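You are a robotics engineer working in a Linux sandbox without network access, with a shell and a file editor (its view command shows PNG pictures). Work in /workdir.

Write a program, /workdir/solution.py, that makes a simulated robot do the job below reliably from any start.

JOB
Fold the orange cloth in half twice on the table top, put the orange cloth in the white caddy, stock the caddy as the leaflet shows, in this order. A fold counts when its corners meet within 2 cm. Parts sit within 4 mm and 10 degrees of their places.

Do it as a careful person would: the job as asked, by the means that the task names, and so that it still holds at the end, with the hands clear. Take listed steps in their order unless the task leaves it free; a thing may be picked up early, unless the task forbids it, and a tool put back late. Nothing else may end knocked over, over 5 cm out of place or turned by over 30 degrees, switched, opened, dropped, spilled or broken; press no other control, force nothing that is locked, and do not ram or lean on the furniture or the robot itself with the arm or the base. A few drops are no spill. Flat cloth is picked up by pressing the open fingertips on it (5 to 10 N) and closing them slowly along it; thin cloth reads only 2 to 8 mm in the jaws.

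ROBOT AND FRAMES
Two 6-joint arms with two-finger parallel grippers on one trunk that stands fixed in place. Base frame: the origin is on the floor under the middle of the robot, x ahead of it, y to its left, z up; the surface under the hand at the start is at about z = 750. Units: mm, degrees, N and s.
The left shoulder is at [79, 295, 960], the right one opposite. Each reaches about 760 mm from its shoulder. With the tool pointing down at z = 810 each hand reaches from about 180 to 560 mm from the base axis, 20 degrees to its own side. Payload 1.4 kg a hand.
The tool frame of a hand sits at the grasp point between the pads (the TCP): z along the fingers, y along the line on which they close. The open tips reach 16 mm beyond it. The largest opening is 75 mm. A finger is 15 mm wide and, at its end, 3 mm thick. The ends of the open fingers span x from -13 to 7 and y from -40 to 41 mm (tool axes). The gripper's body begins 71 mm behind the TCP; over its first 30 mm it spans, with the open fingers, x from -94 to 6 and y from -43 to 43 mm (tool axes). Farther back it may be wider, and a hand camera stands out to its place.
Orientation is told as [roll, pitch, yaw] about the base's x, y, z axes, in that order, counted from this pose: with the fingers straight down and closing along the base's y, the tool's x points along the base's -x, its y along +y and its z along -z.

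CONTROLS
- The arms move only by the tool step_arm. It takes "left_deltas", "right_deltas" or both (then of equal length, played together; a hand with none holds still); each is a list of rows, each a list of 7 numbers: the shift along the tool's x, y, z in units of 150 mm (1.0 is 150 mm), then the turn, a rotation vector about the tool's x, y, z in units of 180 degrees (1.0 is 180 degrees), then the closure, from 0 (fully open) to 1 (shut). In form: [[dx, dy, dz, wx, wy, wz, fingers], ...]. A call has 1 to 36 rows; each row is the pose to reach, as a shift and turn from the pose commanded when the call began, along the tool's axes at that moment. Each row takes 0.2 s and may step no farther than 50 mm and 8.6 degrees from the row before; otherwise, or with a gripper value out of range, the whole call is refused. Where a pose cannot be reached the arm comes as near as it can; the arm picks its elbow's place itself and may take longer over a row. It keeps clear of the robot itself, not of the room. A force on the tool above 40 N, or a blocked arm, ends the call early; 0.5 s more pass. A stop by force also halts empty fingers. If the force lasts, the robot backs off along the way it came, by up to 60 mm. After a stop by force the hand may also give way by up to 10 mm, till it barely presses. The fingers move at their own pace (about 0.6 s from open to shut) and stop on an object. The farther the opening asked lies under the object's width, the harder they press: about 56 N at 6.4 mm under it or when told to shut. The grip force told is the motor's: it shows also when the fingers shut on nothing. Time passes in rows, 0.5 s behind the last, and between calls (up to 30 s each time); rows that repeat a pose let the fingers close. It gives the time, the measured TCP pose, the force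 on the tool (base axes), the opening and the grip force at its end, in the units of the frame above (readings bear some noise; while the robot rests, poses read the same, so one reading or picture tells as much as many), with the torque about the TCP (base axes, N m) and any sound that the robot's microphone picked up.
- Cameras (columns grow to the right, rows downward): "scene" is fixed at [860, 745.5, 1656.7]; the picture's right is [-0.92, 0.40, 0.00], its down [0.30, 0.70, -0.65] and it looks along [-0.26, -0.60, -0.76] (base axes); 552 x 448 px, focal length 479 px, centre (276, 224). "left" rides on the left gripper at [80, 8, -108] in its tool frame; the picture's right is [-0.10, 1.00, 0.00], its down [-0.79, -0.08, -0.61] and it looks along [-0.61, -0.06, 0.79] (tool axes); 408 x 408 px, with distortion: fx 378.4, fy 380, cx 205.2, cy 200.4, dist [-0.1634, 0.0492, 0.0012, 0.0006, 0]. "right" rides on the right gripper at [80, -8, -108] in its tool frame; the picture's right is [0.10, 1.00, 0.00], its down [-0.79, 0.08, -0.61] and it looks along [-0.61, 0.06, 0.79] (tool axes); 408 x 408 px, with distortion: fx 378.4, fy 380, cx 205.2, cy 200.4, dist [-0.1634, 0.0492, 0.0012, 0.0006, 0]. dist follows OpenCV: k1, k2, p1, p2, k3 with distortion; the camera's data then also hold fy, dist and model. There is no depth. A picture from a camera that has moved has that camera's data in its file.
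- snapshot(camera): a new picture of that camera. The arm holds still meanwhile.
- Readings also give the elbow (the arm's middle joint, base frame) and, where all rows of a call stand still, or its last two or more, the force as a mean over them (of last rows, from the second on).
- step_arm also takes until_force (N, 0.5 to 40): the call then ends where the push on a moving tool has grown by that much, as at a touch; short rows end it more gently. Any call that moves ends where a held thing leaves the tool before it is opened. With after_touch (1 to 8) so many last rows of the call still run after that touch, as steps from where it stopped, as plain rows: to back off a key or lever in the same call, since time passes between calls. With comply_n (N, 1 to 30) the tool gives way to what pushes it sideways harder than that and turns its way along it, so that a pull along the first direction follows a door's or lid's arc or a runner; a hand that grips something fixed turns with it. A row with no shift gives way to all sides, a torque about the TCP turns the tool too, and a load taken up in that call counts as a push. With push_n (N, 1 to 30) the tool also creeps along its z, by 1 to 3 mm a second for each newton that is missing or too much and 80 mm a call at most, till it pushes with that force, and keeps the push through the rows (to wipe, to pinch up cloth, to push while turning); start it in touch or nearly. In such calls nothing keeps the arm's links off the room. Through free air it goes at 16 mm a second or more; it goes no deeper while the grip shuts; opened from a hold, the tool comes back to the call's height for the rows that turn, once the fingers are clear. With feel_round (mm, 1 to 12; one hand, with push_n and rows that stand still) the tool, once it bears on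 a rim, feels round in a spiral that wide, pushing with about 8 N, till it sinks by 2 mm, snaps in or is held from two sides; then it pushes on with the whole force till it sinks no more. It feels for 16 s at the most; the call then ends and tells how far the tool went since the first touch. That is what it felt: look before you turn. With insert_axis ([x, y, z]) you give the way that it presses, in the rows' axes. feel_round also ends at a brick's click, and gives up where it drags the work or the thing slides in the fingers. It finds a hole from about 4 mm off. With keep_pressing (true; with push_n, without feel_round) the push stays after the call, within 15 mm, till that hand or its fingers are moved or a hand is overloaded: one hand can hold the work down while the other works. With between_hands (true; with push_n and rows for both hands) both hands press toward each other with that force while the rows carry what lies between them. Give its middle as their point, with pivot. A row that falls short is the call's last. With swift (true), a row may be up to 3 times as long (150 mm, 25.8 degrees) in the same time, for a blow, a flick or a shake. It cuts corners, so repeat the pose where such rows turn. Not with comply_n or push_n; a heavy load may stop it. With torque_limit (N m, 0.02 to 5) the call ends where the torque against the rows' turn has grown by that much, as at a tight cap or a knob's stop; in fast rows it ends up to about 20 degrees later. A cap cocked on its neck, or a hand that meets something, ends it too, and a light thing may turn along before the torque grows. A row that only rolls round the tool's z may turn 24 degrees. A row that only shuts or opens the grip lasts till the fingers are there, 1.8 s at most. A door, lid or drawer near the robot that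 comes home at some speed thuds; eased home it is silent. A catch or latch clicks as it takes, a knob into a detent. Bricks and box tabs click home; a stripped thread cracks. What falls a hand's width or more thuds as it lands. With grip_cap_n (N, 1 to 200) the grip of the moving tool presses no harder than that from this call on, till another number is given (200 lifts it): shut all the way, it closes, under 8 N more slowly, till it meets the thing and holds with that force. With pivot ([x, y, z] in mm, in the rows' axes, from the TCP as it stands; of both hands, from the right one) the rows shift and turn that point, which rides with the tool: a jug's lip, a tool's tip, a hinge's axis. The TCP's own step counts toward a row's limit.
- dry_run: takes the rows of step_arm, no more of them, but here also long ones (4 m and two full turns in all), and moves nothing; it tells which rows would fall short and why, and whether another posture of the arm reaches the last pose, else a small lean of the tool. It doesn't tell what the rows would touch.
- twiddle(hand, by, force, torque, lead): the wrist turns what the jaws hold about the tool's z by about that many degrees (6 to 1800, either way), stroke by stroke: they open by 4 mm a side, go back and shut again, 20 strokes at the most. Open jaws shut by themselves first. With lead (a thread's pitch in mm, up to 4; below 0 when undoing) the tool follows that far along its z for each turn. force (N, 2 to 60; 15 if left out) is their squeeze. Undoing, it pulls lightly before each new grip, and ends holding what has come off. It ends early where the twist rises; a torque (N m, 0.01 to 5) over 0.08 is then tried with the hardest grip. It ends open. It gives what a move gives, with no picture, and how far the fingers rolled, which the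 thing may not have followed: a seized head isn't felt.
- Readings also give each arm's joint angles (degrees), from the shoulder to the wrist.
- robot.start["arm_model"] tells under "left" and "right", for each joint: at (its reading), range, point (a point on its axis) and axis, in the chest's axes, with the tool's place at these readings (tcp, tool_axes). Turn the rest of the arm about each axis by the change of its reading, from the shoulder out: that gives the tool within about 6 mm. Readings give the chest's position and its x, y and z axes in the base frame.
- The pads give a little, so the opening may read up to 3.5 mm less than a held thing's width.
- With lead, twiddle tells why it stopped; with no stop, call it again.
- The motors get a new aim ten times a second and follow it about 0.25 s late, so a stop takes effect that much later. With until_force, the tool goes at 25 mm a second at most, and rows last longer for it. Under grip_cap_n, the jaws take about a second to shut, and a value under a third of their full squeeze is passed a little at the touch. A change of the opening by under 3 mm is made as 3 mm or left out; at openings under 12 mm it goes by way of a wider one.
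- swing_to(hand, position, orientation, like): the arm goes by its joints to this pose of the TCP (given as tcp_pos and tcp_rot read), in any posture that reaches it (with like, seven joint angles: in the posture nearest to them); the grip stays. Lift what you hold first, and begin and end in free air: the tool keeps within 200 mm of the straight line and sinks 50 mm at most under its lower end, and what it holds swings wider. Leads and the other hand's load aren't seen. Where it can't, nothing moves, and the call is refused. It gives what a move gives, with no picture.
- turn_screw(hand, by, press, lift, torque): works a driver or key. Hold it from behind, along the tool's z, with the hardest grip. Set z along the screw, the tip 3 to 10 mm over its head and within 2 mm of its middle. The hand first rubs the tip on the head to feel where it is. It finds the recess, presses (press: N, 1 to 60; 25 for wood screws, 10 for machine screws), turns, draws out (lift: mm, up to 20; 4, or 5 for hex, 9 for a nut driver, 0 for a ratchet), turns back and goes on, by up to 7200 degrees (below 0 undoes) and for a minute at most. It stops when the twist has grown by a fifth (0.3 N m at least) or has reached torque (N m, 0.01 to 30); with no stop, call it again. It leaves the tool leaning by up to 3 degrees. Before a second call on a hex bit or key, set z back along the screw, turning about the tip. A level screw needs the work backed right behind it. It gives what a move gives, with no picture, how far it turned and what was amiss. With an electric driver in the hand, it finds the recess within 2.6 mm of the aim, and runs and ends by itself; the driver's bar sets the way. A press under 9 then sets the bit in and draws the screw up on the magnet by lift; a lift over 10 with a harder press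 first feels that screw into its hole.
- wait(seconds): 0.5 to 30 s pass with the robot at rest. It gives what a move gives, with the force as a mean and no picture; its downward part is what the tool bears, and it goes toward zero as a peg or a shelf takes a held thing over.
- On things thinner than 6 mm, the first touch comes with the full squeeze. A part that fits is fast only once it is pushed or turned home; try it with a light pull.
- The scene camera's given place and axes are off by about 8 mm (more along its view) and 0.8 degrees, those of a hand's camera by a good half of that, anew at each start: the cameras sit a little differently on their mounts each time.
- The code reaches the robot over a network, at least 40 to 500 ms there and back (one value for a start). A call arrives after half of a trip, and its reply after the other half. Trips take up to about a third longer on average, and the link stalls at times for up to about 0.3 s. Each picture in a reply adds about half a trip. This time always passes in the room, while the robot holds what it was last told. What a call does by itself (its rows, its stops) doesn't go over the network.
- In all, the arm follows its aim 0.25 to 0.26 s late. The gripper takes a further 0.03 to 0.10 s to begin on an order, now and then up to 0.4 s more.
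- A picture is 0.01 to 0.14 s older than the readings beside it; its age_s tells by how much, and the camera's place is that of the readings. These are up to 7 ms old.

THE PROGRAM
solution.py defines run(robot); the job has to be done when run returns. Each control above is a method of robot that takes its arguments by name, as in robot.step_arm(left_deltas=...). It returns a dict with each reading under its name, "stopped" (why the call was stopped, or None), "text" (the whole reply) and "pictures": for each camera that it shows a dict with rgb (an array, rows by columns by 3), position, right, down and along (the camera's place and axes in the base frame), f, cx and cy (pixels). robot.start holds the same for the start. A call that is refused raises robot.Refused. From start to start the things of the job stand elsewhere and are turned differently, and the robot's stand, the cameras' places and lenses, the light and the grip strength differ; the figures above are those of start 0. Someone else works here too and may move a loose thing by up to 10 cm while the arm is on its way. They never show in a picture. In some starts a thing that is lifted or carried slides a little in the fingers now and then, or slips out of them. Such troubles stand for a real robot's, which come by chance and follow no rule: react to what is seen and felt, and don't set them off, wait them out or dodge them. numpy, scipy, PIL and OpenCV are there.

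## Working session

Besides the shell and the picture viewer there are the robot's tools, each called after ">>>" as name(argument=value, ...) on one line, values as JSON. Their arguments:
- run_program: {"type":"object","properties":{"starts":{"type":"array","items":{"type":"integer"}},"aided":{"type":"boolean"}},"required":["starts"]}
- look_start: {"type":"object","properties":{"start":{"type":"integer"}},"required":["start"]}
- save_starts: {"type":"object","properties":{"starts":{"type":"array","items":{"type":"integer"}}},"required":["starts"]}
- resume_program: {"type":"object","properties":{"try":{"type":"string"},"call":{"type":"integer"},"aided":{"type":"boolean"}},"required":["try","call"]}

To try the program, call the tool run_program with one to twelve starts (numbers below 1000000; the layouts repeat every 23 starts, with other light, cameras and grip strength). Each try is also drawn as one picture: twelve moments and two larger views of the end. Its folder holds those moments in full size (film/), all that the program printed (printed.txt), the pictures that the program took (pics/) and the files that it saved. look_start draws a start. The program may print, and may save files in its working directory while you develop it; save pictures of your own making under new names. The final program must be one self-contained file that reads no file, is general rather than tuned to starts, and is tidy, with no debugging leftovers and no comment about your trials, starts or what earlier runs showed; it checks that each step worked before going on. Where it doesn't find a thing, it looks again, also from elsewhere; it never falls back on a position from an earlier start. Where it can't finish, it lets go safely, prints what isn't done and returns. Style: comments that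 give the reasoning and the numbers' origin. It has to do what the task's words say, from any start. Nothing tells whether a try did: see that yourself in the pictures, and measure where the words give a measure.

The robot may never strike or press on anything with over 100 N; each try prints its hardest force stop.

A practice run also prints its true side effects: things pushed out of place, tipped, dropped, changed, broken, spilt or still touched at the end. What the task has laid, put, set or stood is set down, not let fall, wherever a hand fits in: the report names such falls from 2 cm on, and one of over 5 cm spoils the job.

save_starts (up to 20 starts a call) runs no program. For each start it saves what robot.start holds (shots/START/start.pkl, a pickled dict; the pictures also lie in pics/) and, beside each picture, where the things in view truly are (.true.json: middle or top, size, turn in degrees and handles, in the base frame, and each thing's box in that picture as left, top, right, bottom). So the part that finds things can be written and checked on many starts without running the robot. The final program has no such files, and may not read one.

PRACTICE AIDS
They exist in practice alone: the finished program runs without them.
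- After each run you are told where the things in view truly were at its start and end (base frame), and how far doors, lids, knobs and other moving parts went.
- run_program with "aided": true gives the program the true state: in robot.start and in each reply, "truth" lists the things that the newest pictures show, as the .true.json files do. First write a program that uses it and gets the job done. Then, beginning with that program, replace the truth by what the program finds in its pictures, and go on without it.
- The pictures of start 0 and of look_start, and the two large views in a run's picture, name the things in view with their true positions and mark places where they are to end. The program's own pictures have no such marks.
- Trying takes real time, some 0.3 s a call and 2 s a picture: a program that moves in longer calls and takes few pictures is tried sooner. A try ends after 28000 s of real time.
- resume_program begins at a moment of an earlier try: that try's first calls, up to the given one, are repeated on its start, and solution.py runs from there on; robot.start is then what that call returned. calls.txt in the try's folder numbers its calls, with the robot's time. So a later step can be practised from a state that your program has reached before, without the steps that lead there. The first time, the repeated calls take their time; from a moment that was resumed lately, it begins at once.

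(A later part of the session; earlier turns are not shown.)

>>> run_program(starts=[2645,2646,2648,2650,2653,2658,2660,2662,2663,2664,2666,2667], aided=true)

```text
start 2645: the simulator could not run this start; take another

start 2646: the program ran to its end; ended at 735 s after 390 calls; force stops 0; side effects: none; picture: runs/067_start2646/film.png
truly, at the start (base frame, mm): orange cloth middle [502.0, 29.0, 754.0], its own corners [[510.0, 203.0, 754.0], [327.0, 34.0, 753.0], [505.0, -136.0, 753.0], [661.0, 13.0, 753.0]], 98% lying open; table top top [885.0, -34.0, 750.0], turned -45.0 degrees; white caddy top [723.0, 210.0, 754.0], turned -135.0 degrees; sealed blue spray middle [275.0, -134.0, 814.0], turned 153.0 degrees; small refill bottle middle [352.0, -98.0, 800.0], turned -96.0 degrees; small water bottle middle [310.0, -10.0, 794.0], turned 64.0 degrees; orange funnel middle [417.0, -164.0, 787.0], turned -45.0 degrees; neck brush middle [370.0, -211.0, 812.0], turned -45.0 degrees; kit board middle [351.0, -138.0, 769.0], turned -135.0 degrees; wiping cloth middle [429.0, -343.0, 760.0], its own corners [[440.0, -290.0, 753.0], [548.0, -319.0, 753.0], [481.0, -387.0, 760.0], [297.0, -335.0, 767.0]], 65% lying open; sponge middle [580.0, -169.0, 766.0]; small funnel middle [665.0, -78.0, 784.0], turned -45.0 degrees; label middle [635.0, -333.0, 751.0], turned -45.0 degrees
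truly, at the end (base frame, mm): orange cloth middle [704.0, 231.0, 768.0], its own corners [[723.0, 305.0, 763.0], [726.0, 307.0, 768.0], [726.0, 307.0, 774.0], [724.0, 307.0, 757.0]], 25% lying open; table top top [885.0, -34.0, 750.0], turned -45.0 degrees; white caddy top [725.0, 224.0, 754.0], turned -134.0 degrees; sealed blue spray middle [883.0, 205.0, 812.0], turned -163.0 degrees; small refill bottle middle [848.0, 170.0, 798.0], turned 110.0 degrees; small water bottle middle [813.0, 133.0, 798.0], turned -32.0 degrees; orange funnel middle [774.0, 93.0, 785.0], turned 132.0 degrees; neck brush middle [743.0, 61.0, 810.0], turned 0.0 degrees; wiping cloth middle [429.0, -343.0, 760.0], its own corners [[440.0, -290.0, 753.0], [548.0, -319.0, 753.0], [481.0, -387.0, 760.0], [297.0, -335.0, 767.0]], 65% lying open; bottle carton lid middle [569.0, -527.0, 878.0], turned to -0.0 degrees (shut 0.0, open 150.0); bottle carton middle [576.0, -519.0, 814.0], turned -45.0 degrees; kit board middle [353.0, -138.0, 769.0], turned -134.0 degrees
truly, parts that move: bottle carton lid turns from 0 (shut) to 150 (open) degrees: -0 at the start, -0 to -0 on the way, -0 at the end; black spray button slides from 0 (shut) to 6 (open) mm: -0 at the start, -0 to -0 on the way, -0 at the end; white spray button slides from 0 (shut) to 6 (open) mm: -0 at the start, -0 to -0 on the way, -0 at the end
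found 42| clear 68| s 2.6 2.6 F1 1 [4, 11] 199| s 4.4 F2 1 [4, 4, 4, 4, 7, 1] 274| s 75.1 [Trouble: the cloth's corners were not found] s 8.5 in 1 [2, 0, 4, 2, 4, 2] 460| drawn 494| spr 524| ref 557| wat 591| fun 628| bru 658| back [-12.  -9.   1.] [2, 0, 4, 2, 4, 2] 732| The job is done.

start 2648: the program ran to its end; ended at 697 s after 331 calls; force stops 0; side effects: none; picture: runs/067_start2648/film.png
truly, at the start (base frame, mm): orange cloth middle [499.0, -54.0, 754.0], its own corners [[489.0, 120.0, 754.0], [325.0, -67.0, 753.0], [520.0, -217.0, 753.0], [659.0, -52.0, 753.0]], 98% lying open; white caddy top [723.0, 139.0, 754.0], turned -135.0 degrees; sealed blue spray middle [354.0, -176.0, 814.0], turned -60.0 degrees; small refill bottle middle [260.0, -170.0, 800.0], turned -151.0 degrees; small water bottle middle [335.0, -119.0, 800.0], turned 18.0 degrees; orange funnel middle [386.0, -241.0, 787.0], turned -60.0 degrees; neck brush middle [329.0, -274.0, 812.0], turned -60.0 degrees; kit board middle [330.0, -199.0, 769.0], turned -150.0 degrees; wiping cloth middle [429.0, -414.0, 760.0], its own corners [[439.0, -360.0, 753.0], [548.0, -390.0, 753.0], [480.0, -458.0, 760.0], [297.0, -405.0, 767.0]], 65% lying open; sponge middle [580.0, -240.0, 766.0]; small funnel middle [665.0, -148.0, 784.0], turned -45.0 degrees; label backing card middle [665.0, -410.0, 750.0], turned -45.0 degrees; spray bottle middle [740.0, -243.0, 798.0], turned -5.0 degrees
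truly, at the end (base frame, mm): orange cloth middle [448.0, 38.0, 757.0], its own corners [[498.0, 159.0, 758.0], [330.0, -21.0, 761.0], [317.0, -1.0, 758.0], [491.0, 169.0, 750.0]], 54% lying open; white caddy top [723.0, 139.0, 754.0], turned -135.0 degrees; sealed blue spray middle [354.0, -176.0, 814.0], turned -60.0 degrees; small refill bottle middle [260.0, -170.0, 800.0], turned -151.0 degrees; small water bottle middle [335.0, -119.0, 800.0], turned 18.0 degrees; orange funnel middle [386.0, -241.0, 787.0], turned -60.0 degrees; wiping cloth middle [429.0, -414.0, 760.0], its own corners [[439.0, -360.0, 753.0], [548.0, -390.0, 753.0], [480.0, -458.0, 760.0], [297.0, -405.0, 767.0]], 65% lying open; kit board middle [330.0, -199.0, 769.0], turned -150.0 degrees; bottle carton middle [576.0, -590.0, 814.0], turned -45.0 degrees
truly, parts that move: black spray button slides from 0 (shut) to 6 (open) mm: -0 at the start, -0 to -0 on the way, -0 at the end; white spray button slides from 0 (shut) to 6 (open) mm: -0 at the start, -0 to -0 on the way, -0 at the end; bottle carton lid turns from 0 (shut) to 150 (open) degrees: -0 at the start, -0 to -0 on the way, -0 at the end
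found 45| clear 45| s 2.6 2.3 F1 0 [17, 12] 170| [Trouble: the first fold's corners do not meet] [Trouble: the cloth could not be slid to the table's edge] [Trouble: the cloth could not be slid to the table's edge] [Given up: the cloth could not be slid to the table's edge] Not done: first fold, second fold, cloth in the caddy, spray in its hole, refill bottle in its hole, water bottle in its hole, funnel in its hole, brush in its hole

start 2650: the program ran to its end; ended at 704 s after 340 calls; force stops 0; side effects: none; picture: runs/067_start2650/film.png
truly, at the start (base frame, mm): orange cloth middle [558.0, 140.0, 754.0], its own corners [[559.0, 314.0, 754.0], [383.0, 138.0, 753.0], [567.0, -24.0, 753.0], [717.0, 130.0, 753.0]], 96% lying open; table top top [920.0, 72.0, 750.0], turned -45.0 degrees; white caddy top [759.0, 316.0, 754.0], turned -135.0 degrees; sealed blue spray middle [339.0, -68.0, 814.0], turned -49.0 degrees; small refill bottle middle [432.0, 66.0, 768.0], turned -51.0 degrees; small water bottle middle [283.0, 43.0, 794.0], turned 125.0 degrees; orange funnel middle [480.0, -43.0, 781.0], turned 58.0 degrees; neck brush middle [383.0, -123.0, 812.0], turned -49.0 degrees; kit board middle [370.0, -49.0, 769.0], turned -139.0 degrees; wiping cloth middle [465.0, -237.0, 760.0], its own corners [[475.0, -183.0, 753.0], [583.0, -213.0, 753.0], [516.0, -281.0, 760.0], [332.0, -229.0, 767.0]], 65% lying open; sponge middle [615.0, -63.0, 766.0]; label middle [670.0, -227.0, 751.0], turned -45.0 degrees; bottle carton lid middle [604.0, -421.0, 878.0], turned to -0.0 degrees (shut 0.0, open 150.0); label middle [694.0, -203.0, 751.0], turned -45.0 degrees
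truly, at the end (base frame, mm): orange cloth middle [742.0, 282.0, 767.0], its own corners [[765.0, 352.0, 762.0], [756.0, 358.0, 766.0], [754.0, 363.0, 770.0], [743.0, 369.0, 757.0]], 28% lying open; table top top [920.0, 72.0, 750.0], turned -45.0 degrees; white caddy top [759.0, 287.0, 754.0], turned -140.0 degrees; sealed blue spray middle [914.0, 251.0, 812.0], turned -3.0 degrees; small refill bottle middle [875.0, 219.0, 798.0], turned 60.0 degrees; small water bottle middle [836.0, 187.0, 798.0], turned 145.0 degrees; orange funnel middle [793.0, 152.0, 785.0], turned 47.0 degrees; neck brush middle [760.0, 123.0, 810.0], turned -18.0 degrees; small funnel middle [700.0, 29.0, 784.0], turned -45.0 degrees; white caddy middle [777.0, 265.0, 768.0], turned -140.0 degrees; sponge middle [615.0, -63.0, 766.0]; sprayer middle [776.0, -65.0, 806.0], turned -5.0 degrees; spray bottle middle [776.0, -65.0, 798.0], turned -5.0 degrees; kit board middle [370.0, -45.0, 769.0], turned -140.0 degrees; bottle carton lid middle [604.0, -421.0, 878.0], turned to -0.0 degrees (shut 0.0, open 150.0); wiping cloth middle [465.0, -237.0, 760.0], its own corners [[475.0, -183.0, 753.0], [583.0, -213.0, 753.0], [516.0, -281.0, 760.0], [332.0, -229.0, 767.0]], 65% lying open
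truly, parts that move: bottle carton lid turns from 0 (shut) to 150 (open) degrees: -0 at the start, -0 to -0 on the way, -0 at the end; black spray button slides from 0 (shut) to 6 (open) mm: -0 at the start, -0 to -0 on the way, -0 at the end
found 55| clear 88| s 2.4 2.4 F1 1 [12, 16] 186| s 4.2 F2 1 [12, 8, 9, 4, 11, 5] 295| s 7.7 in 1 [30, 6, 11, 16, 15, 19] 335| drawn 365| spr 430| ref 466| wat 500| fun 544| bru 580| [Trouble: the left hand was stopped on its way: out of reach] [Trouble: the left hand was stopped on its way: out of reach] [Trouble: the left hand was stopped on its way: stopped in row 15 (left] [Trouble: the left hand was stopped on its way: out of reach] [Trouble: the left hand was stopped on its way: out of reach] [Given up: the left hand was stopped on its way: out of reach] [Trouble: the left hand was stopped on its way: out of reach] [Trouble: the left hand was stopped on its way: out of reach] [Given up: the left hand was stopped on its way: out of reach] Not done: caddy back in its place

start 2653: the program ran to its end; ended at 590 s after 312 calls; force stops 0; side effects: none; picture: runs/067_start2653/film.png
truly, at the start (base frame, mm): orange cloth middle [515.0, 10.0, 754.0], its own corners [[518.0, 184.0, 754.0], [340.0, 11.0, 753.0], [523.0, -154.0, 753.0], [674.0, -1.0, 753.0]], 97% lying open; table top top [885.0, -34.0, 750.0], turned -45.0 degrees; white caddy top [723.0, 210.0, 754.0], turned -135.0 degrees; sealed blue spray middle [287.0, -175.0, 814.0], turned -39.0 degrees; small refill bottle middle [338.0, -135.0, 800.0], turned -66.0 degrees; small water bottle middle [273.0, -100.0, 800.0], turned 128.0 degrees; orange funnel middle [458.0, -160.0, 781.0], turned -48.0 degrees; neck brush middle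 [340.0, -220.0, 812.0], turned -39.0 degrees; kit board middle [313.0, -150.0, 769.0], turned -129.0 degrees; wiping cloth middle [429.0, -343.0, 760.0], its own corners [[439.0, -290.0, 753.0], [548.0, -319.0, 753.0], [480.0, -387.0, 760.0], [297.0, -335.0, 767.0]], 65% lying open; sponge middle [580.0, -170.0, 766.0]; small funnel middle [665.0, -78.0, 784.0], turned -45.0 degrees
truly, at the end (base frame, mm): orange cloth middle [725.0, 235.0, 772.0], its own corners [[725.0, 308.0, 774.0], [742.0, 314.0, 769.0], [729.0, 318.0, 783.0], [725.0, 312.0, 767.0]], 26% lying open; table top top [885.0, -34.0, 750.0], turned -45.0 degrees; white caddy top [725.0, 229.0, 754.0], turned -132.0 degrees; sealed blue spray middle [883.0, 215.0, 812.0], turned 25.0 degrees; small refill bottle middle [850.0, 179.0, 798.0], turned 122.0 degrees; small water bottle middle [816.0, 142.0, 798.0], turned -44.0 degrees; orange funnel middle [779.0, 101.0, 785.0], turned 176.0 degrees; neck brush middle [749.0, 68.0, 810.0], turned 8.0 degrees; wiping cloth middle [429.0, -343.0, 760.0], its own corners [[439.0, -290.0, 753.0], [548.0, -319.0, 753.0], [480.0, -387.0, 760.0], [297.0, -335.0, 767.0]], 65% lying open; bottle carton lid middle [569.0, -527.0, 878.0], turned to -0.0 degrees (shut 0.0, open 150.0); kit board middle [313.0, -150.0, 769.0], turned -129.0 degrees; bottle carton middle [576.0, -520.0, 814.0], turned -45.0 degrees
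truly, parts that move: bottle carton lid turns from 0 (shut) to 150 (open) degrees: -0 at the start, -0 to -0 on the way, -0 at the end; black spray button slides from 0 (shut) to 6 (open) mm: -0 at the start, -0 to -0 on the way, -0 at the end; white spray button slides from 0 (shut) to 6 (open) mm: -0 at the start, -0 to -0 on the way, -0 at the end
found 46| clear 46| s 2.4 3.8 F1 1 [7, 20] 161| s 4.3 F2 0 [7, 1, 16, 17, 16, 17] 228| s 8.6 in 1 [4, 13, 19, 9, 12, 19] 275| drawn 307| spr 382| ref 411| wat 447| fun 481| bru 520| back [-16. -12.   3.] [4, 14, 18, 7, 11, 17] 587| Not done: second fold

start 2658: the simulator could not run this start; take another

start 2660: the program ran to its end; ended at 782 s after 379 calls; force stops 0; side effects: none; picture: runs/067_start2660/film.png
truly, at the start (base frame, mm): orange cloth middle [513.0, 37.0, 754.0], its own corners [[523.0, 211.0, 754.0], [339.0, 45.0, 753.0], [515.0, -127.0, 753.0], [672.0, 20.0, 753.0]], 98% lying open; table top top [885.0, -34.0, 750.0], turned -45.0 degrees; white caddy top [723.0, 210.0, 754.0], turned -135.0 degrees; sealed blue spray middle [279.0, -257.0, 766.0], turned -44.0 degrees; small refill bottle middle [359.0, 20.0, 771.0], turned -39.0 degrees; small water bottle middle [221.0, -197.0, 768.0], turned 139.0 degrees; orange funnel middle [413.0, -158.0, 787.0], turned -40.0 degrees; neck brush middle [371.0, -208.0, 812.0], turned -40.0 degrees; kit board middle [345.0, -138.0, 769.0], turned -130.0 degrees; wiping cloth middle [429.0, -343.0, 760.0], its own corners [[440.0, -290.0, 753.0], [548.0, -319.0, 753.0], [481.0, -387.0, 760.0], [297.0, -335.0, 767.0]], 65% lying open; sponge middle [580.0, -169.0, 766.0]
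truly, at the end (base frame, mm): orange cloth middle [724.0, 221.0, 767.0], its own corners [[731.0, 301.0, 763.0], [736.0, 303.0, 768.0], [720.0, 302.0, 773.0], [728.0, 303.0, 757.0]], 27% lying open; table top top [885.0, -34.0, 750.0], turned -45.0 degrees; white caddy top [725.0, 211.0, 754.0], turned -136.0 degrees; sealed blue spray middle [882.0, 186.0, 812.0], turned 102.0 degrees; small refill bottle middle [846.0, 152.0, 798.0], turned 151.0 degrees; small water bottle middle [809.0, 118.0, 798.0], turned -14.0 degrees; orange funnel middle [770.0, 79.0, 785.0], turned 129.0 degrees; neck brush middle [737.0, 48.0, 810.0], turned 19.0 degrees; wiping cloth middle [429.0, -343.0, 760.0], its own corners [[440.0, -290.0, 753.0], [548.0, -319.0, 753.0], [481.0, -387.0, 760.0], [297.0, -335.0, 767.0]], 65% lying open; bottle carton lid middle [569.0, -527.0, 878.0], turned to -0.0 degrees (shut 0.0, open 150.0); bottle carton middle [576.0, -519.0, 814.0], turned -45.0 degrees; kit board middle [347.0, -138.0, 769.0], turned -129.0 degrees
truly, parts that move: bottle carton lid turns from 0 (shut) to 150 (open) degrees: -0 at the start, -0 to -0 on the way, -0 at the end; black spray button slides from 0 (shut) to 6 (open) mm: -0 at the start, -0 to -0 on the way, -0 at the end; white spray button slides from 0 (shut) to 6 (open) mm: -0 at the start, -0 to -0 on the way, -0 at the end
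found 46| clear 75| s 2.4 2.6 F1 1 [2, 9] 210| s 5.8 F2 1 [1, 1, 3, 3, 3, 3] 290| s 8.6 in 1 [3, 14, 5, 6, 9, 8] 327| drawn 486| spr 519| ref 556| wat 593| fun 631| bru 703| back [-1.  1. -1.] [4, 16, 5, 8, 11, 8] 778| The job is done.

start 2662: the program ran to its end; ended at 562 s after 325 calls; force stops 0; side effects: none; picture: runs/067_start2662/film.png
truly, at the start (base frame, mm): orange cloth middle [498.0, -82.0, 754.0], its own corners [[375.0, 41.0, 754.0], [376.0, -207.0, 753.0], [621.0, -190.0, 753.0], [616.0, 25.0, 753.0]], 97% lying open; table top top [800.0, 152.0, 750.0], turned 0.0 degrees; white caddy top [513.0, 210.0, 754.0], turned -90.0 degrees; sealed blue spray middle [402.0, -267.0, 814.0], turned -135.0 degrees; small refill bottle middle [467.0, -237.0, 800.0], turned 64.0 degrees; orange funnel middle [531.0, -246.0, 787.0], turned 12.0 degrees; neck brush middle [545.0, -311.0, 812.0], turned 12.0 degrees; white caddy middle [541.0, 210.0, 768.0], turned -90.0 degrees; kit board middle [474.0, -287.0, 769.0], turned -78.0 degrees
truly, at the end (base frame, mm): orange cloth middle [507.0, 210.0, 767.0], its own corners [[452.0, 266.0, 763.0], [449.0, 268.0, 768.0], [440.0, 253.0, 774.0], [443.0, 265.0, 757.0]], 27% lying open; table top top [800.0, 152.0, 750.0], turned 0.0 degrees; white caddy top [519.0, 204.0, 754.0], turned -91.0 degrees; sealed blue spray middle [647.0, 297.0, 812.0], turned -47.0 degrees; small refill bottle middle [646.0, 248.0, 798.0], turned 154.0 degrees; small water bottle middle [645.0, 196.0, 798.0], turned 88.0 degrees; orange funnel middle [644.0, 140.0, 785.0], turned 40.0 degrees; neck brush middle [643.0, 97.0, 810.0], turned 101.0 degrees; kit board middle [474.0, -287.0, 769.0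], turned -78.0 degrees
truly, parts that move: black spray button slides from 0 (shut) to 6 (open) mm: -0 at the start, -0 to -0 on the way, -0 at the end; white spray button slides from 0 (shut) to 6 (open) mm: -0 at the start, -0 to -0 on the way, -0 at the end; bottle carton lid turns from 0 (shut) to 150 (open) degrees: -0 at the start, -0 to -0 on the way, -0 at the end
found 44| clear 66| s 2.2 2.2 F1 1 [6, 10] 142| s 74.7 s 4.1 F2 1 [4, 1, 4, 9, 5, 9] 230| s 8.1 in 1 [9, 14, 4, 8, 13, 8] 275| drawn 305| spr 394| ref 421| wat 464| fun 494| bru 525| back [ 5.  5. -1.] [9, 17, 4, 12, 18, 7] 559| The job is done.

start 2663: the program ran to its end; ended at 520 s after 273 calls; force stops 0; side effects: none; picture: runs/067_start2663/film.png
truly, at the start (base frame, mm): orange cloth middle [474.0, 5.0, 754.0], its own corners [[467.0, 179.0, 754.0], [300.0, -5.0, 753.0], [492.0, -158.0, 753.0], [634.0, 4.0, 753.0]], 98% lying open; table top top [850.0, -70.0, 750.0], turned -45.0 degrees; white caddy top [688.0, 175.0, 754.0], turned -135.0 degrees; sealed blue spray middle [272.0, -198.0, 814.0], turned -25.0 degrees; small refill bottle middle [282.0, -72.0, 800.0], turned 171.0 degrees; orange funnel middle [424.0, -204.0, 781.0], turned -110.0 degrees; neck brush middle [291.0, -240.0, 812.0], turned -53.0 degrees; kit board middle [283.0, -166.0, 769.0], turned -143.0 degrees; wiping cloth middle [394.0, -378.0, 760.0], its own corners [[404.0, -325.0, 753.0], [512.0, -355.0, 753.0], [445.0, -422.0, 760.0], [262.0, -370.0, 767.0]], 65% lying open; sponge middle [544.0, -205.0, 766.0]; label middle [599.0, -369.0, 751.0], turned -45.0 degrees; small funnel middle [629.0, -113.0, 784.0], turned -45.0 degrees; label middle [623.0, -345.0, 751.0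], turned -45.0 degrees; dust cap middle [705.0, -207.0, 862.0], turned -5.0 degrees; bottle carton lid middle [533.0, -563.0, 878.0], turned to -0.0 degrees (shut 0.0, open 150.0); black spray button middle [705.0, -207.0, 863.0], slid to -0.0 (shut 0.0, open 6.0)
truly, at the end (base frame, mm): orange cloth middle [693.0, 168.0, 768.0], its own corners [[709.0, 248.0, 763.0], [725.0, 239.0, 768.0], [714.0, 246.0, 771.0], [698.0, 256.0, 757.0]], 28% lying open; white caddy top [690.0, 163.0, 754.0], turned -138.0 degrees; sealed blue spray middle [846.0, 133.0, 812.0], turned 50.0 degrees; small refill bottle middle [810.0, 101.0, 798.0], turned -19.0 degrees; small water bottle middle [773.0, 67.0, 798.0], turned -123.0 degrees; orange funnel middle [731.0, 29.0, 785.0], turned 115.0 degrees; neck brush middle [697.0, -1.0, 810.0], turned -11.0 degrees; wiping cloth middle [394.0, -378.0, 760.0], its own corners [[404.0, -325.0, 753.0], [512.0, -355.0, 753.0], [445.0, -422.0, 760.0], [262.0, -370.0, 767.0]], 65% lying open; bottle carton lid middle [533.0, -563.0, 878.0], turned to -0.0 degrees (shut 0.0, open 150.0); kit board middle [286.0, -164.0, 769.0], turned -142.0 degrees; bottle carton middle [541.0, -555.0, 814.0], turned -45.0 degrees
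truly, parts that move: bottle carton lid turns from 0 (shut) to 150 (open) degrees: -0 at the start, -0 to -0 on the way, -0 at the end; black spray button slides from 0 (shut) to 6 (open) mm: -0 at the start, -0 to -0 on the way, -0 at the end; white spray button slides from 0 (shut) to 6 (open) mm: -0 at the start, -0 to -0 on the way, -0 at the end
found 42| clear 68| s 2.6 3.1 F1 1 [6, 16] 153| s 5.7 F2 0 [6, 5, 18, 25, 23, 22] 232| s 7.8 in 1 [14, 10, 19, 23, 10, 33] 283| drawn 307| spr 336| ref 385| wat 414| fun 448| bru 481| back [ 7.  9. -3.] [14, 13, 18, 19, 5, 32] 516| Not done: second fold

start 2664: the simulator could not run this start; take another

start 2666: the program ran to its end; ended at 748 s after 313 calls; force stops 0; side effects: none; picture: runs/067_start2666/film.png
truly, at the start (base frame, mm): orange cloth middle [438.0, 331.0, 754.0], its own corners [[331.0, 468.0, 754.0], [302.0, 222.0, 753.0], [547.0, 208.0, 753.0], [569.0, 423.0, 753.0]], 98% lying open; table top top [750.0, 552.0, 750.0], turned 0.0 degrees; white caddy top [463.0, 610.0, 754.0], turned -90.0 degrees; sealed blue spray middle [409.0, 36.0, 814.0], turned -172.0 degrees; small refill bottle middle [349.0, -34.0, 768.0], turned -6.0 degrees; small water bottle middle [334.0, 119.0, 800.0], turned 136.0 degrees; orange funnel middle [409.0, 130.0, 787.0], turned -18.0 degrees; neck brush middle [480.0, 51.0, 812.0], turned -1.0 degrees; kit board middle [415.0, 90.0, 769.0], turned -91.0 degrees; white caddy middle [491.0, 610.0, 768.0], turned -90.0 degrees; small funnel middle [625.0, 365.0, 784.0], turned 0.0 degrees
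truly, at the end (base frame, mm): orange cloth middle [461.0, 612.0, 769.0], its own corners [[408.0, 672.0, 763.0], [432.0, 688.0, 766.0], [412.0, 675.0, 769.0], [409.0, 671.0, 757.0]], 26% lying open; table top top [750.0, 552.0, 750.0], turned 0.0 degrees; white caddy top [467.0, 607.0, 754.0], turned -92.0 degrees; sealed blue spray middle [596.0, 699.0, 812.0], turned -83.0 degrees; small refill bottle middle [595.0, 650.0, 798.0], turned -118.0 degrees; small water bottle middle [593.0, 599.0, 798.0], turned -89.0 degrees; orange funnel middle [591.0, 542.0, 785.0], turned 72.0 degrees; neck brush middle [590.0, 499.0, 810.0], turned 87.0 degrees; white caddy middle [495.0, 606.0, 768.0], turned -92.0 degrees
truly, parts that move: black spray button slides from 0 (shut) to 6 (open) mm: -0 at the start, -0 to -0 on the way, -0 at the end; white spray button slides from 0 (shut) to 6 (open) mm: -0 at the start, -0 to -0 on the way, -0 at the end; bottle carton lid turns from 0 (shut) to 150 (open) degrees: -0 at the start, -0 to -0 on the way, -0 at the end
found 61| clear 98| s 2.6 3.2 F1 1 [5, 11] 214| s 74.5 s 5.2 F2 0 [5, 13, 27, 11, 15, 22] 331| s 74.8 s 8.1 in 1 [1, 24, 29, 4, 5, 28] 405| drawn 505| spr 544| ref 584| wat 625| fun 660| bru 702| back [ 3.  2. -1.] [1, 24, 29, 5, 5, 29] 743| Not done: second fold

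start 2667: the program ran to its end; ended at 595 s after 301 calls; force stops 0; side effects: none; picture: runs/067_start2667/film.png
truly, at the start (base frame, mm): orange cloth middle [518.0, 38.0, 754.0], its own corners [[517.0, 212.0, 754.0], [343.0, 34.0, 753.0], [530.0, -126.0, 753.0], [678.0, 31.0, 753.0]], 97% lying open; white caddy top [723.0, 210.0, 754.0], turned -135.0 degrees; sealed blue spray middle [290.0, -194.0, 808.0], turned -159.0 degrees; small refill bottle middle [322.0, -34.0, 800.0], turned -140.0 degrees; small water bottle middle [388.0, -101.0, 800.0], turned 116.0 degrees; orange funnel middle [410.0, -169.0, 787.0], turned -49.0 degrees; neck brush middle [360.0, -212.0, 812.0], turned -49.0 degrees; kit board middle [347.0, -138.0, 769.0], turned -139.0 degrees; wiping cloth middle [429.0, -343.0, 760.0], its own corners [[440.0, -290.0, 753.0], [548.0, -319.0, 753.0], [481.0, -387.0, 760.0], [297.0, -335.0, 767.0]], 65% lying open; sponge middle [580.0, -169.0, 766.0]; small funnel middle [665.0, -78.0, 784.0], turned -45.0 degrees; label middle [635.0, -333.0, 751.0], turned -45.0 degrees
truly, at the end (base frame, mm): orange cloth middle [718.0, 215.0, 768.0], its own corners [[728.0, 294.0, 763.0], [727.0, 293.0, 768.0], [716.0, 294.0, 770.0], [729.0, 299.0, 757.0]], 26% lying open; white caddy top [724.0, 210.0, 754.0], turned -135.0 degrees; sealed blue spray middle [881.0, 187.0, 812.0], turned 32.0 degrees; small refill bottle middle [846.0, 152.0, 798.0], turned 45.0 degrees; small water bottle middle [810.0, 117.0, 798.0], turned -129.0 degrees; orange funnel middle [770.0, 78.0, 785.0], turned 135.0 degrees; neck brush middle [738.0, 46.0, 810.0], turned -5.0 degrees; wiping cloth middle [429.0, -343.0, 760.0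], its own corners [[440.0, -290.0, 753.0], [548.0, -319.0, 753.0], [481.0, -387.0, 760.0], [297.0, -335.0, 767.0]], 65% lying open; bottle carton lid middle [569.0, -527.0, 878.0], turned to -0.0 degrees (shut 0.0, open 150.0); bottle carton middle [576.0, -519.0, 814.0], turned -45.0 degrees; kit board middle [348.0, -138.0, 769.0], turned -139.0 degrees
truly, parts that move: bottle carton lid turns from 0 (shut) to 150 (open) degrees: -0 at the start, -0 to -0 on the way, -0 at the end; black spray button slides from 0 (shut) to 6 (open) mm: -0 at the start, -0 to -0 on the way, -0 at the end; white spray button slides from 0 (shut) to 6 (open) mm: -0 at the start, -0 to -0 on the way, -0 at the end
found 42| clear 70| s 2.3 2.9 F1 1 [4, 19] 156| s 75.1 s 4.5 F2 1 [4, 2, 3, 5, 1, 7] 285| s 8.3 in 1 [5, 9, 2, 12, 10, 7] 324| drawn 353| spr 389| ref 421| wat 455| fun 489| bru 521| back [-0.  3. -0.] [5, 11, 1, 14, 12, 6] 591| The job is done.
```

```bash
cd /workdir; cat tmp/f6.py; python tmp/f6.py 067; cat tmp/f4.py | head -50
```

```text
import sys,re,glob,numpy as np
np.set_printoptions(suppress=True,linewidth=250,precision=0)
def T(l): return np.array([[float(x) for x in c.split(',')] for c in l.split(' T ')[-1].split()[:4]])
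def V(l): return [np.array(x.replace(',',' ').split(),float) for x in re.findall(r'\[([^\[\]()]*)\]',l)]
def f(v): return '%3d,%3d'%(v[0],v[1])
rows=[]
for d in sorted(sum([glob.glob(f'/workdir/runs/{r}_start*') for r in sys.argv[1:]],[])):
    L=[l.replace('array','') for l in open(d+'/log.txt')]
    fr=[i for i,l in enumerate(L) if 'STATE free' in l and ' T ' in l]; la=[i for i,l in enumerate(L) if 'STATE laid' in l and ' T ' in l]
    if len(fr)<3: continue
    sc=[max(i for i in range(a) if 'STATE scooped' in L[i]) for a in la]
    me=[max(i for i in range(s) if '## measure' in L[i]) for s in sc]
    pt=[l for l in L if '## plan_turn' in l][-1].split(); side=int(pt[6])
    o=[3,0,1,2] if side==1 else [2,1,0,3]; m=np.array((side,1))
    st=[fr[0],me[1],sc[1],la[1],fr[1],me[2],sc[2],la[2],fr[2]]
    C=np.array([T(L[i])[o,:2]*m for i in st])
    rows.append((d[-4:],int(d[-4:])%23,side,C,[V(L[la[k]])[2] for k in (1,2)],[re.findall(r"\), ([\d.]+), \(",L[s-2].replace('np.float64','')) for s in sc]))
for name,a,b in (('bottom-2nd',0,1),('3rd-2nd',2,1),('top-3rd',3,2)):
    print(name,'        F1free  meas    scoop   laid    F2free  meas    scoop   laid    in')
    for s,l,side,C,j,g in rows: print('   ',s,'L%-2d'%l,'%2d'%side,' '.join(f(v) for v in C[:,a]-C[:,b]),j[0][:2],j[1])
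    A=np.array([r[3][:,a]-r[3][:,b] for r in rows]); print('    mean       ',' '.join(f(v.round()) for v in A.mean(0))); print('    std        ',' '.join(f(v.round()) for v in A.std(0)))
bottom-2nd         F1free  meas    scoop   laid    F2free  meas    scoop   laid    in
    2645 L0   1  -7, -3  -8, -5  -7, -4  -5, -5  -4, -6  -4, -5  -2, -9  19, -8  21,-18 [69. 18.] [ 61. -20.   1.]
    2646 L1   1  -4,  0  -3,  0  -4,  1  -3,  2  -4,  1  -2,  1  -3,  0  -2,  1  -2,  0 [70. 15.] [ 61. -30.   1.]
    2650 L5   1  -3,-11  -3,-11  -3,-11  -2,-12  -3,-11  -3,-11  -2,-12  -2,-12   9,-29 [69. 19.] [ 62. -30.   1.]
    2653 L8   1  -4, -7  -4, -5  -4, -6  -2, -6  -3, -6  -4, -6   0, -9   4, -8  -2, -4 [70. 17.] [ 62. -20.   1.]
    2658 L13 -1  -1,  0  -1,  2  -1,  1   0,  2  -1,  2   0,  1   1,  0  76, -7  79, -6 [ 31. -42.] [56. 19.  1.]
    2660 L15  1  -2,  1  -2,  0  -1,  0   0,  1  -1,  0  -1,  0   0, -3  -1, -2   1, -2 [70. 16.] [ 61. -20.   1.]
    2662 L17  1  -3, -5  -3, -5  -4, -5  -2, -5  -2, -4  -2, -6   0,-10   3,-11   1, -9 [47. 18.] [ 60. -10.  -1.]
    2663 L18  1  -4, -4  -3, -5  -4, -4  -4, -3  -4, -5  -4, -5  -1, -9   2,-14   3,-13 [70. 28.] [ 62. -10.   1.]
    2664 L19  1  -1, -3   0, -6   0, -4   0, -6   1, -6   1, -6   2, -6   3, -6   7,-15 [70. 16.] [ 61. -20.   1.]
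    2666 L21  1  -5,  2  -5,  3  -5,  2  -4,  3  -4,  3  -4,  3  -2, -1   2, -1   0,  1 [61. 42.] [62.  0.  1.]
    2667 L22  1  -3, -3  -4, -1  -4, -2  -3,  0  -4, -2  -4, -2  -4, -6  -4, -5  -4, -3 [70. 17.] [ 62. -20.   1.]
    mean         -3, -3  -3, -3  -3, -3  -2, -3  -3, -3  -2, -3  -1, -6   9, -7  10, -9
    std           2,  4   2,  4   2,  4   2,  4   2,  4   2,  4   2,  4  22,  4  23,  9
3rd-2nd         F1free  meas    scoop   laid    F2free  meas    scoop   laid    in
    2645 L0   1 235,-24 235, -8 235, -9   2,  0   2, -2   2, -1   2,  0   2, -5   0, -6 [69. 18.] [ 61. -20.   1.]
    2646 L1   1 241,  5 246, -4 244, -5   1,  3  -4,  2  -4,  4  -6,  4  -6,  3  -4,  1 [70. 15.] [ 61. -30.   1.]
    2650 L5   1 236,-11 235,-16 237,-22   1, -5   1, -8   1, -8   1, -5   0, -9   4,-10 [69. 19.] [ 62. -30.   1.]
    2653 L8   1 240, 10 242, -2 244, -7  -7,  6 -14,  7 -16,  9 -17,  5 -15,  7 -17,  9 [70. 17.] [ 62. -20.   1.]
    2658 L13 -1 242,-15 243,-12 238,-11   9, -9  11,-25  12,-28  13,-25  15,-33  14,-31 [ 31. -42.] [56. 19.  1.]
    2660 L15  1 240, 11 244, -5 244, -5   7,  1  -1,  3  -1,  3  -4,  3  -5,  2  -4,  3 [70. 16.] [ 61. -20.   1.]
    2662 L17  1 240, 11 242,-11 240,-10   4,  9   3,  3   0,  3  -1,  3   0,  0  -3, -2 [47. 18.] [ 60. -10.  -1.]
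    2663 L18  1 239,-23 241, -8 241, -2  -5, 16  -8, 16  -7, 16  -7, 11  -8, 12  -8, 18 [70. 28.] [ 62. -10.   1.]
    2664 L19  1 239,  7 243,-11 241, -8   3, -3   2, -4   2, -4  -1, -2  -2, -3   0, -4 [70. 16.] [ 61. -20.   1.]
    2666 L21  1 239, 38 241,  0 238, -1 -10, 22 -16, 22 -14, 23 -15, 17 -14, 20 -17, 23 [61. 42.] [62.  0.  1.]
    2667 L22  1 242,  2 246, -4 244, -1   5,  5   1,  2   1,  2   1,  3   1,  2   2,  0 [70. 17.] [ 62. -20.   1.]
    mean        239,  1 242, -7 241, -7   1,  4  -2,  1  -2,  2  -3,  1  -3,  0  -3,  0
    std           2, 17   4,  5   3,  6   6,  9   8, 12   8, 13   8, 10   8, 13   9, 14
top-3rd         F1free  meas    scoop   laid    F2free  meas    scoop   laid    in
    2645 L0   1  -2,-15  -3,-14  -3, -7  -8, -3  -8,  2  -6,  2  -7,  1  -6, -4  -3, -6 [69. 18.] [ 61. -20.   1.]
    2646 L1   1  -4,-10  -4,-10  -5, -3  -2,  1  -1,  3  -1,  3   0,  3   0,  2   0,  0 [70. 15.] [ 61. -30.   1.]
    2650 L5   1   2,-16   2,-15   2, -6 -10, -4  -7, -1  -7, -1  -7, -2  -6, -3  -3, -5 [69. 19.] [ 62. -30.   1.]
    2653 L8   1  -5,-19  -4,-18  -6,-10  -2, -8  -1, -1   1, -1   2, -1   2, -6   5,-12 [70. 17.] [ 62. -20.   1.]
    2658 L13 -1  -1, -1  -2, -1  -2,  0  -4,  6   6,  1   8,  4   9, 12   2,  7  11, -1 [ 31. -42.] [56. 19.  1.]
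    2660 L15  1  -1, -8  -2, -9  -3, -5  -7,  2   1,  0   1,  0   4, -1   5, -3  10, -9 [70. 16.] [ 61. -20.   1.]
    2662 L17  1  -4, -9  -5,-12  -5, -4   0,  0   0,  1   1,  1   5,  0   5, -2  12, -7 [47. 18.] [ 60. -10.  -1.]
    2663 L18  1   0,-15   0,-15  -2, -6  -7, -6  -4,  3  -3,  2  -3,  0   1, -5   1,-10 [70. 28.] [ 62. -10.   1.]
    2664 L19  1   2, -8   1,-10   0, -4  -7,  1  -7,  6  -7,  6  -7,  5  -6,  4  -4,  0 [70. 16.] [ 61. -20.   1.]
    2666 L21  1  -3,-11  -6,-11  -7, -4   1, -1  10, -8  10,-10  12, -9  11,-15  14,-19 [61. 42.] [62.  0.  1.]
    2667 L22  1  -6,-18  -7,-14  -7, -8  -2, -5   0, -2   0, -2  -1, -2  -2, -4   5, -7 [70. 17.] [ 62. -20.   1.]
    mean         -2,-12  -3,-12  -3, -5  -4, -2  -1,  0   0,  0   1,  1   1, -3   4, -7
    std           3,  5   3,  4   3,  3   3,  4   5,  3   5,  4   6,  5   5,  5   6,  5
import sys,re,glob,numpy as np
np.set_printoptions(suppress=True,linewidth=220,precision=0)
def T(l): return np.array([[float(x) for x in c.split(',')] for c in l.split(' T ')[-1].split()[:4]])
def V(l): return [np.array(x.replace(',',' ').split(),float) for x in re.findall(r'\[([^\[\]()]*)\]',l)]
for fold in (0,1):
  print('fold',fold+1); A=[]
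  for d in sorted(sum([glob.glob(f'/workdir/runs/{r}_start*') for r in sys.argv[1:]],[])):
    L=[l.replace('array','') for l in open(d+'/log.txt')]
    fr=[i for i,l in enumerate(L) if 'STATE free' in l]; la=[i for i,l in enumerate(L) if 'STATE laid' in l]
    if len(fr)<=fold: continue
    a,f=la[fold],fr[fold]; sk=max(i for i in range(a) if '## seek' in L[i]); rb=max(i for i in range(sk) if '## rim_below' in L[i])
    sc=max(i for i in range(a) if 'STATE scooped' in L[i]); me=max(i for i in range(sc) if '## measure' in L[i])
    seen=dict(zip(map(int,re.findall(r'(-?1): ',L[sk])),V(L[sk]))); v=V(L[a]); K,P,Q=T(L[rb]),T(L[a]),T(L[f])
    if fold==0:
      out=[]
      for k,(side,top,bot) in enumerate(((-1,0,3),(1,1,2))):
        tip,hook=v[3*k],v[3*k+1]; e=seen.get(side,np.full(2,np.nan))-K[bot,:2]
        row=np.r_[e,(P-K)[bot,:2],P[top]-tip,hook,(Q-P)[top,:2],(Q[top]-Q[bot])[:2]]; out.append(row)
        print(d[-4:],side,'seen-true',row[:2],'lying moved',row[2:4],'held-tip',row[4:7],'hook',hook,'fell',row[9:11],'off',row[11:],'lying',K[bot,:2],'jaws',v[3*k+2])
      A.append(out)
    else:
      side=-next(iter(seen)) if seen else 1; o=[3,0,1,2] if side==1 else [2,1,0,3]; tip,hook=v[:2]; m=np.array((side,1)); M=T(L[me])
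      row=np.r_[(seen.get(-side,np.full(2,np.nan))-K[o[0],:2])*m,(P-K)[o[0],:2]*m,(P[o[3]]-tip)[:2]*m,(P[o[2]]-tip)[:2]*m,hook*m,(Q-P)[o[3],:2]*m,(Q[o[3]]-Q[o[0]])[:2]*m,(M[o[2]]-M[o[3]])[:2]*m]
      print(d[-4:],side,'seen-true',row[:2],'lying moved',row[2:4],'outer-tip',row[4:6],'inner-tip',row[6:8],'hook',row[8:10],'fell',row[10:12],'off',row[12:14],'pre',row[14:],'jaws',v[2]); A.append(row)
  print(np.nanmean(A,0)); print(np.nanstd(A,0))
```

```bash
cd /workdir; grep -a "##\|@@\|TROUBLE\|Trouble\|STATE" runs/067_start2648/log.txt | cut -c1-260 | head -90
```

```text
  45.1 c22 ## check spray 0.4 [481.3 133.7   6. ] [-4.  -0.7  3. ] 6.0 0.0s
  45.1 c22 ## check spray 0.49 [481.  134.1   6. ] [-3.5 -0.7  3. ] 6.0 0.0s
  45.1 c22 ## check spray 0.25 [507.4 106.7  18.5] [-1.  -0.1  0. ] 3.0 0.0s
  45.1 c22 ## check spray 0.07 [508.4 106.3  18.5] [-1.9 -0.4  0. ] 3.0 0.0s
  45.1 c22 ## check refill bottle 0.63 [544.   63.1   6. ] [-2.  -0.8  3. ] 6.0 0.0s
  45.1 c22 ## check refill bottle 0.54 [543.8  64.2   6. ] [-1.2 -1.4  3. ] 6.0 0.0s
  45.1 c22 ## check refill bottle 0.14 [563.5 117.1  21. ] [ 2.9 -1.4  0. ] 3.0 0.0s
  45.1 c22 ## check refill bottle 0.07 [566.7 116.   21. ] [-0.2 -2.9  0. ] 3.0 0.0s
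  45.1 c22 ## check water bottle 0.68 [456.6  79.3   6. ] [-2.3 -1.3  3. ] 6.0 0.0s
  45.1 c22 ## check water bottle 0.58 [456.5  80.5   6. ] [-1.4 -2.1  3. ] 6.0 0.0s
  45.1 c22 ## check funnel 0.84 [505.3 201.1   6. ] [-4.4 -0.3  3. ] 6.0 0.0s
  45.1 c22 ## check funnel 1.0 [505.2 202.1   6. ] [-3.6 -1.   3. ] 6.0 0.0s
  45.1 c22 ## check brush 0.86 [569.7 181.7   6. ] [-1.4  1.9  3. ] 6.0 0.0s
  45.1 c22 ## check brush 1.0 [570.1 185.    6. ] [ 0.6 -0.8  3. ] 6.0 0.0s
  45.1 c22 ## parts (array([481.2, 133.9,   6. ]), array([0., 0., 1.])) (array([543.9,  63.6,   6. ]), array([0., 0., 1.])) (array([456.5,  79.9,   6. ]), array([0., 0., 1.])) (array([505.3, 201.6,   6. ]), array([0., 0., 1.])) (array([569.9, 183.3,   6. ]), a
  45.1 c22 @@ found
  45.1 c22 @@ clear
  45.1 c22 ## choose 13.4 0.3s
  45.1 c22 ## choose 25246.6 0.3s
  45.1 c22 ## choose 11.0 0.3s
  45.1 c22 ## choose 26539.4 0.3s
  45.1 c22 ## choose 15.2 0.3s
  45.1 c22 ## choose 26651.3 0.3s
  45.1 c22 ## plan_turn 22.0 13.4 -1 left [45. 10.  1.] [ 45. -10.  -1.] 1.9s
  45.1 c22 ## choose 0.6 0.3s
  45.1 c22 ## choose 33538.5 0.4s
  45.1 c22 ## choose 0.7 0.3s
  45.1 c22 ## choose 32610.2 0.3s
  45.1 c22 ## choose 1.0 0.3s
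  45.1 c22 ## choose 31987.1 0.3s
  45.1 c22 ## plan_turn 22.0 0.6 1 left [ 40. -10.  -1.] [70. 10.  1.] 2.1s
  60.3 c27 ## measure [176.5  17.5 425.3  36.5] T 179,18,4 427,34,3 395,278,3 180,260,3 0.2s
  60.3 c27 ## choose 0.0 0.2s
  69.8 c30 ## has_moved False 0.0s
  69.8 c31 ## has_moved False 0.0s
  83.4 c41 ## drag [211.4  52.3 385.6  65.6] [179.4  16.  354.1  16. ] 0.4s
  95.7 c45 ## measure [148.2 -18.9 398.4  -8.5] T 151,-16,-3 398,-10,3 389,234,3 155,226,3 0.3s
  95.7 c45 ## choose 0.0 0.2s
 102.6 c48 ## has_moved False 0.0s
 102.6 c49 ## has_moved False 0.0s
 114.8 c59 ## drag [184.3  16.  359.5  21.9] [179.6  17.4 354.8  16. ] 0.4s
 120.4 c62 ## measure [138.3 -12.5 390.  -17.8] T 143,-12,1 392,-18,-1 390,229,3 155,226,3 0.1s
 120.4 c62 ## choose 12.9 0.5s
 128.6 c67 ## has_moved False 0.0s
 136.2 c71 ## scoop True [('l', -1, array([ 40., -20.,   1.]), 2.6, array([160.6,  -2.4,   6.1]), array([-23.2, -11.6])), ('r', 1, array([ 35., -40.,   1.]), 2.3, array([365.3,  -3.7,   9.8]), array([ 24.7, -13.8]))]
 136.2 c72 STATE scooped 20 T 141,-4,9 390,-10,21 390,229,3 155,226,3
 150.6 c77 ## rim_below 215 T 143,84,73 384,108,87 372,-4,9 134,31,3 0.0s
 150.6 c78 ## rim_below 143 T 143,84,73 384,108,87 372,-4,9 134,31,3 0.0s
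 150.6 c78 ## seek {-1: array([128.8,  30.4]), 1: array([368.6,  -5.5])} 0.2s
 155.6 c81 STATE laid [(([155.7,  55.6,  13.8]), ([-23.2, -11.6]), ([ 47.7, -18.5,   0.9])), (([350.3,  23.1,  15.2]), ([ 24.7, -13.8]), ([-34.4, -10.9,   1.5]))] 23 T 139,60,14 364,45,30 373,-3,9 132,35,3
 159.0 c83 STATE free 24 T 133,48,9 341,-11,16 334,-21,9 129,32,3
 159.0 c83 ## lay {-1: array([134.3,  34.8]), 1: array([374.1,   1.5])} 0.4s
 170.0 c88 ## measure [126.7  33.3 340.1 -22. ] T 133,48,9 341,-11,16 334,-21,9 129,32,3 0.2s
 170.0 c88 @@ F1 0 [17, 12]
 170.0 c88 TROUBLE Traceback (most recent call last):
    raise Trouble("the first fold's corners do not meet")
<run_path>.Trouble: the first fold's corners do not meet
 170.0 c88 ## choose 3.0 0.4s
 170.0 c88 ## choose 51312.4 0.3s
 170.0 c88 ## choose 2.9 0.4s
 170.0 c88 ## choose 53386.7 0.4s
 170.0 c88 ## choose 2.7 0.4s
 170.0 c88 ## choose 55159.7 0.4s
 170.0 c88 ## plan_turn 22.0 3.0 -1 left [50. 10.  1.] [60.  19.1 -1. ] 2.2s
 170.0 c88 ## choose 630.3 0.4s
 170.0 c88 ## choose 97698.2 0.4s
 170.0 c88 ## choose 544.8 0.4s
 170.0 c88 ## choose 97939.4 0.4s
 170.0 c88 ## choose 317.0 0.4s
 170.0 c88 ## choose 97285.6 0.5s
 170.0 c88 ## plan_turn 40.0 317.0 1 left [30.  0. -1.] [55.  29.1  1. ] 2.5s
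 176.3 c90 ## measure [ 124.9   33.9  339.2 -103.2] T 133,48,9 341,-11,16 334,-21,9 129,32,3 0.1s
 176.3 c90 ## choose 0.1 0.2s
 182.7 c93 ## has_moved False 0.0s
 182.7 c94 ## has_moved False 0.0s
 196.3 c103 ## drag [174.3  40.3 360.2   0.4] [180.2  16.  358.2  82.6] 0.5s
 201.6 c106 ## measure [ 132.4 -110.1  385.4   19. ] T 139,15,9 380,29,13 376,17,9 136,1,3 0.1s
 201.6 c106 ## choose 0.1 0.2s
 212.4 c109 ## has_moved False 0.0s
 212.4 c110 ## has_moved False 0.0s
 222.1 c115 ## drag [121.8   4.3 332.9  28.1] [184.6  90.7 383.4  16. ] 0.3s
 230.7 c118 ## measure [ 177.8   27.7  426.4 -112.4] T 182,39,8 426,11,13 421,0,9 180,26,3 0.1s
 230.7 c118 ## choose 11.3 0.2s
 239.9 c121 ## has_moved False 0.0s
 239.9 c122 ## has_moved False 0.0s
 253.7 c131 ## drag [230.8  34.5 441.8   2.2] [184.8  16.  384.6  91.4] 0.4s
 263.2 c136 ## measure [ 128.9    7.4  380.1 -121.1] T 134,17,9 380,-1,13 376,-14,9 132,6,3 0.2s
 263.2 c136 ## choose 0.0 0.2s
 270.6 c139 ## has_moved False 0.0s
 270.6 c140 ## has_moved False 0.0s
```

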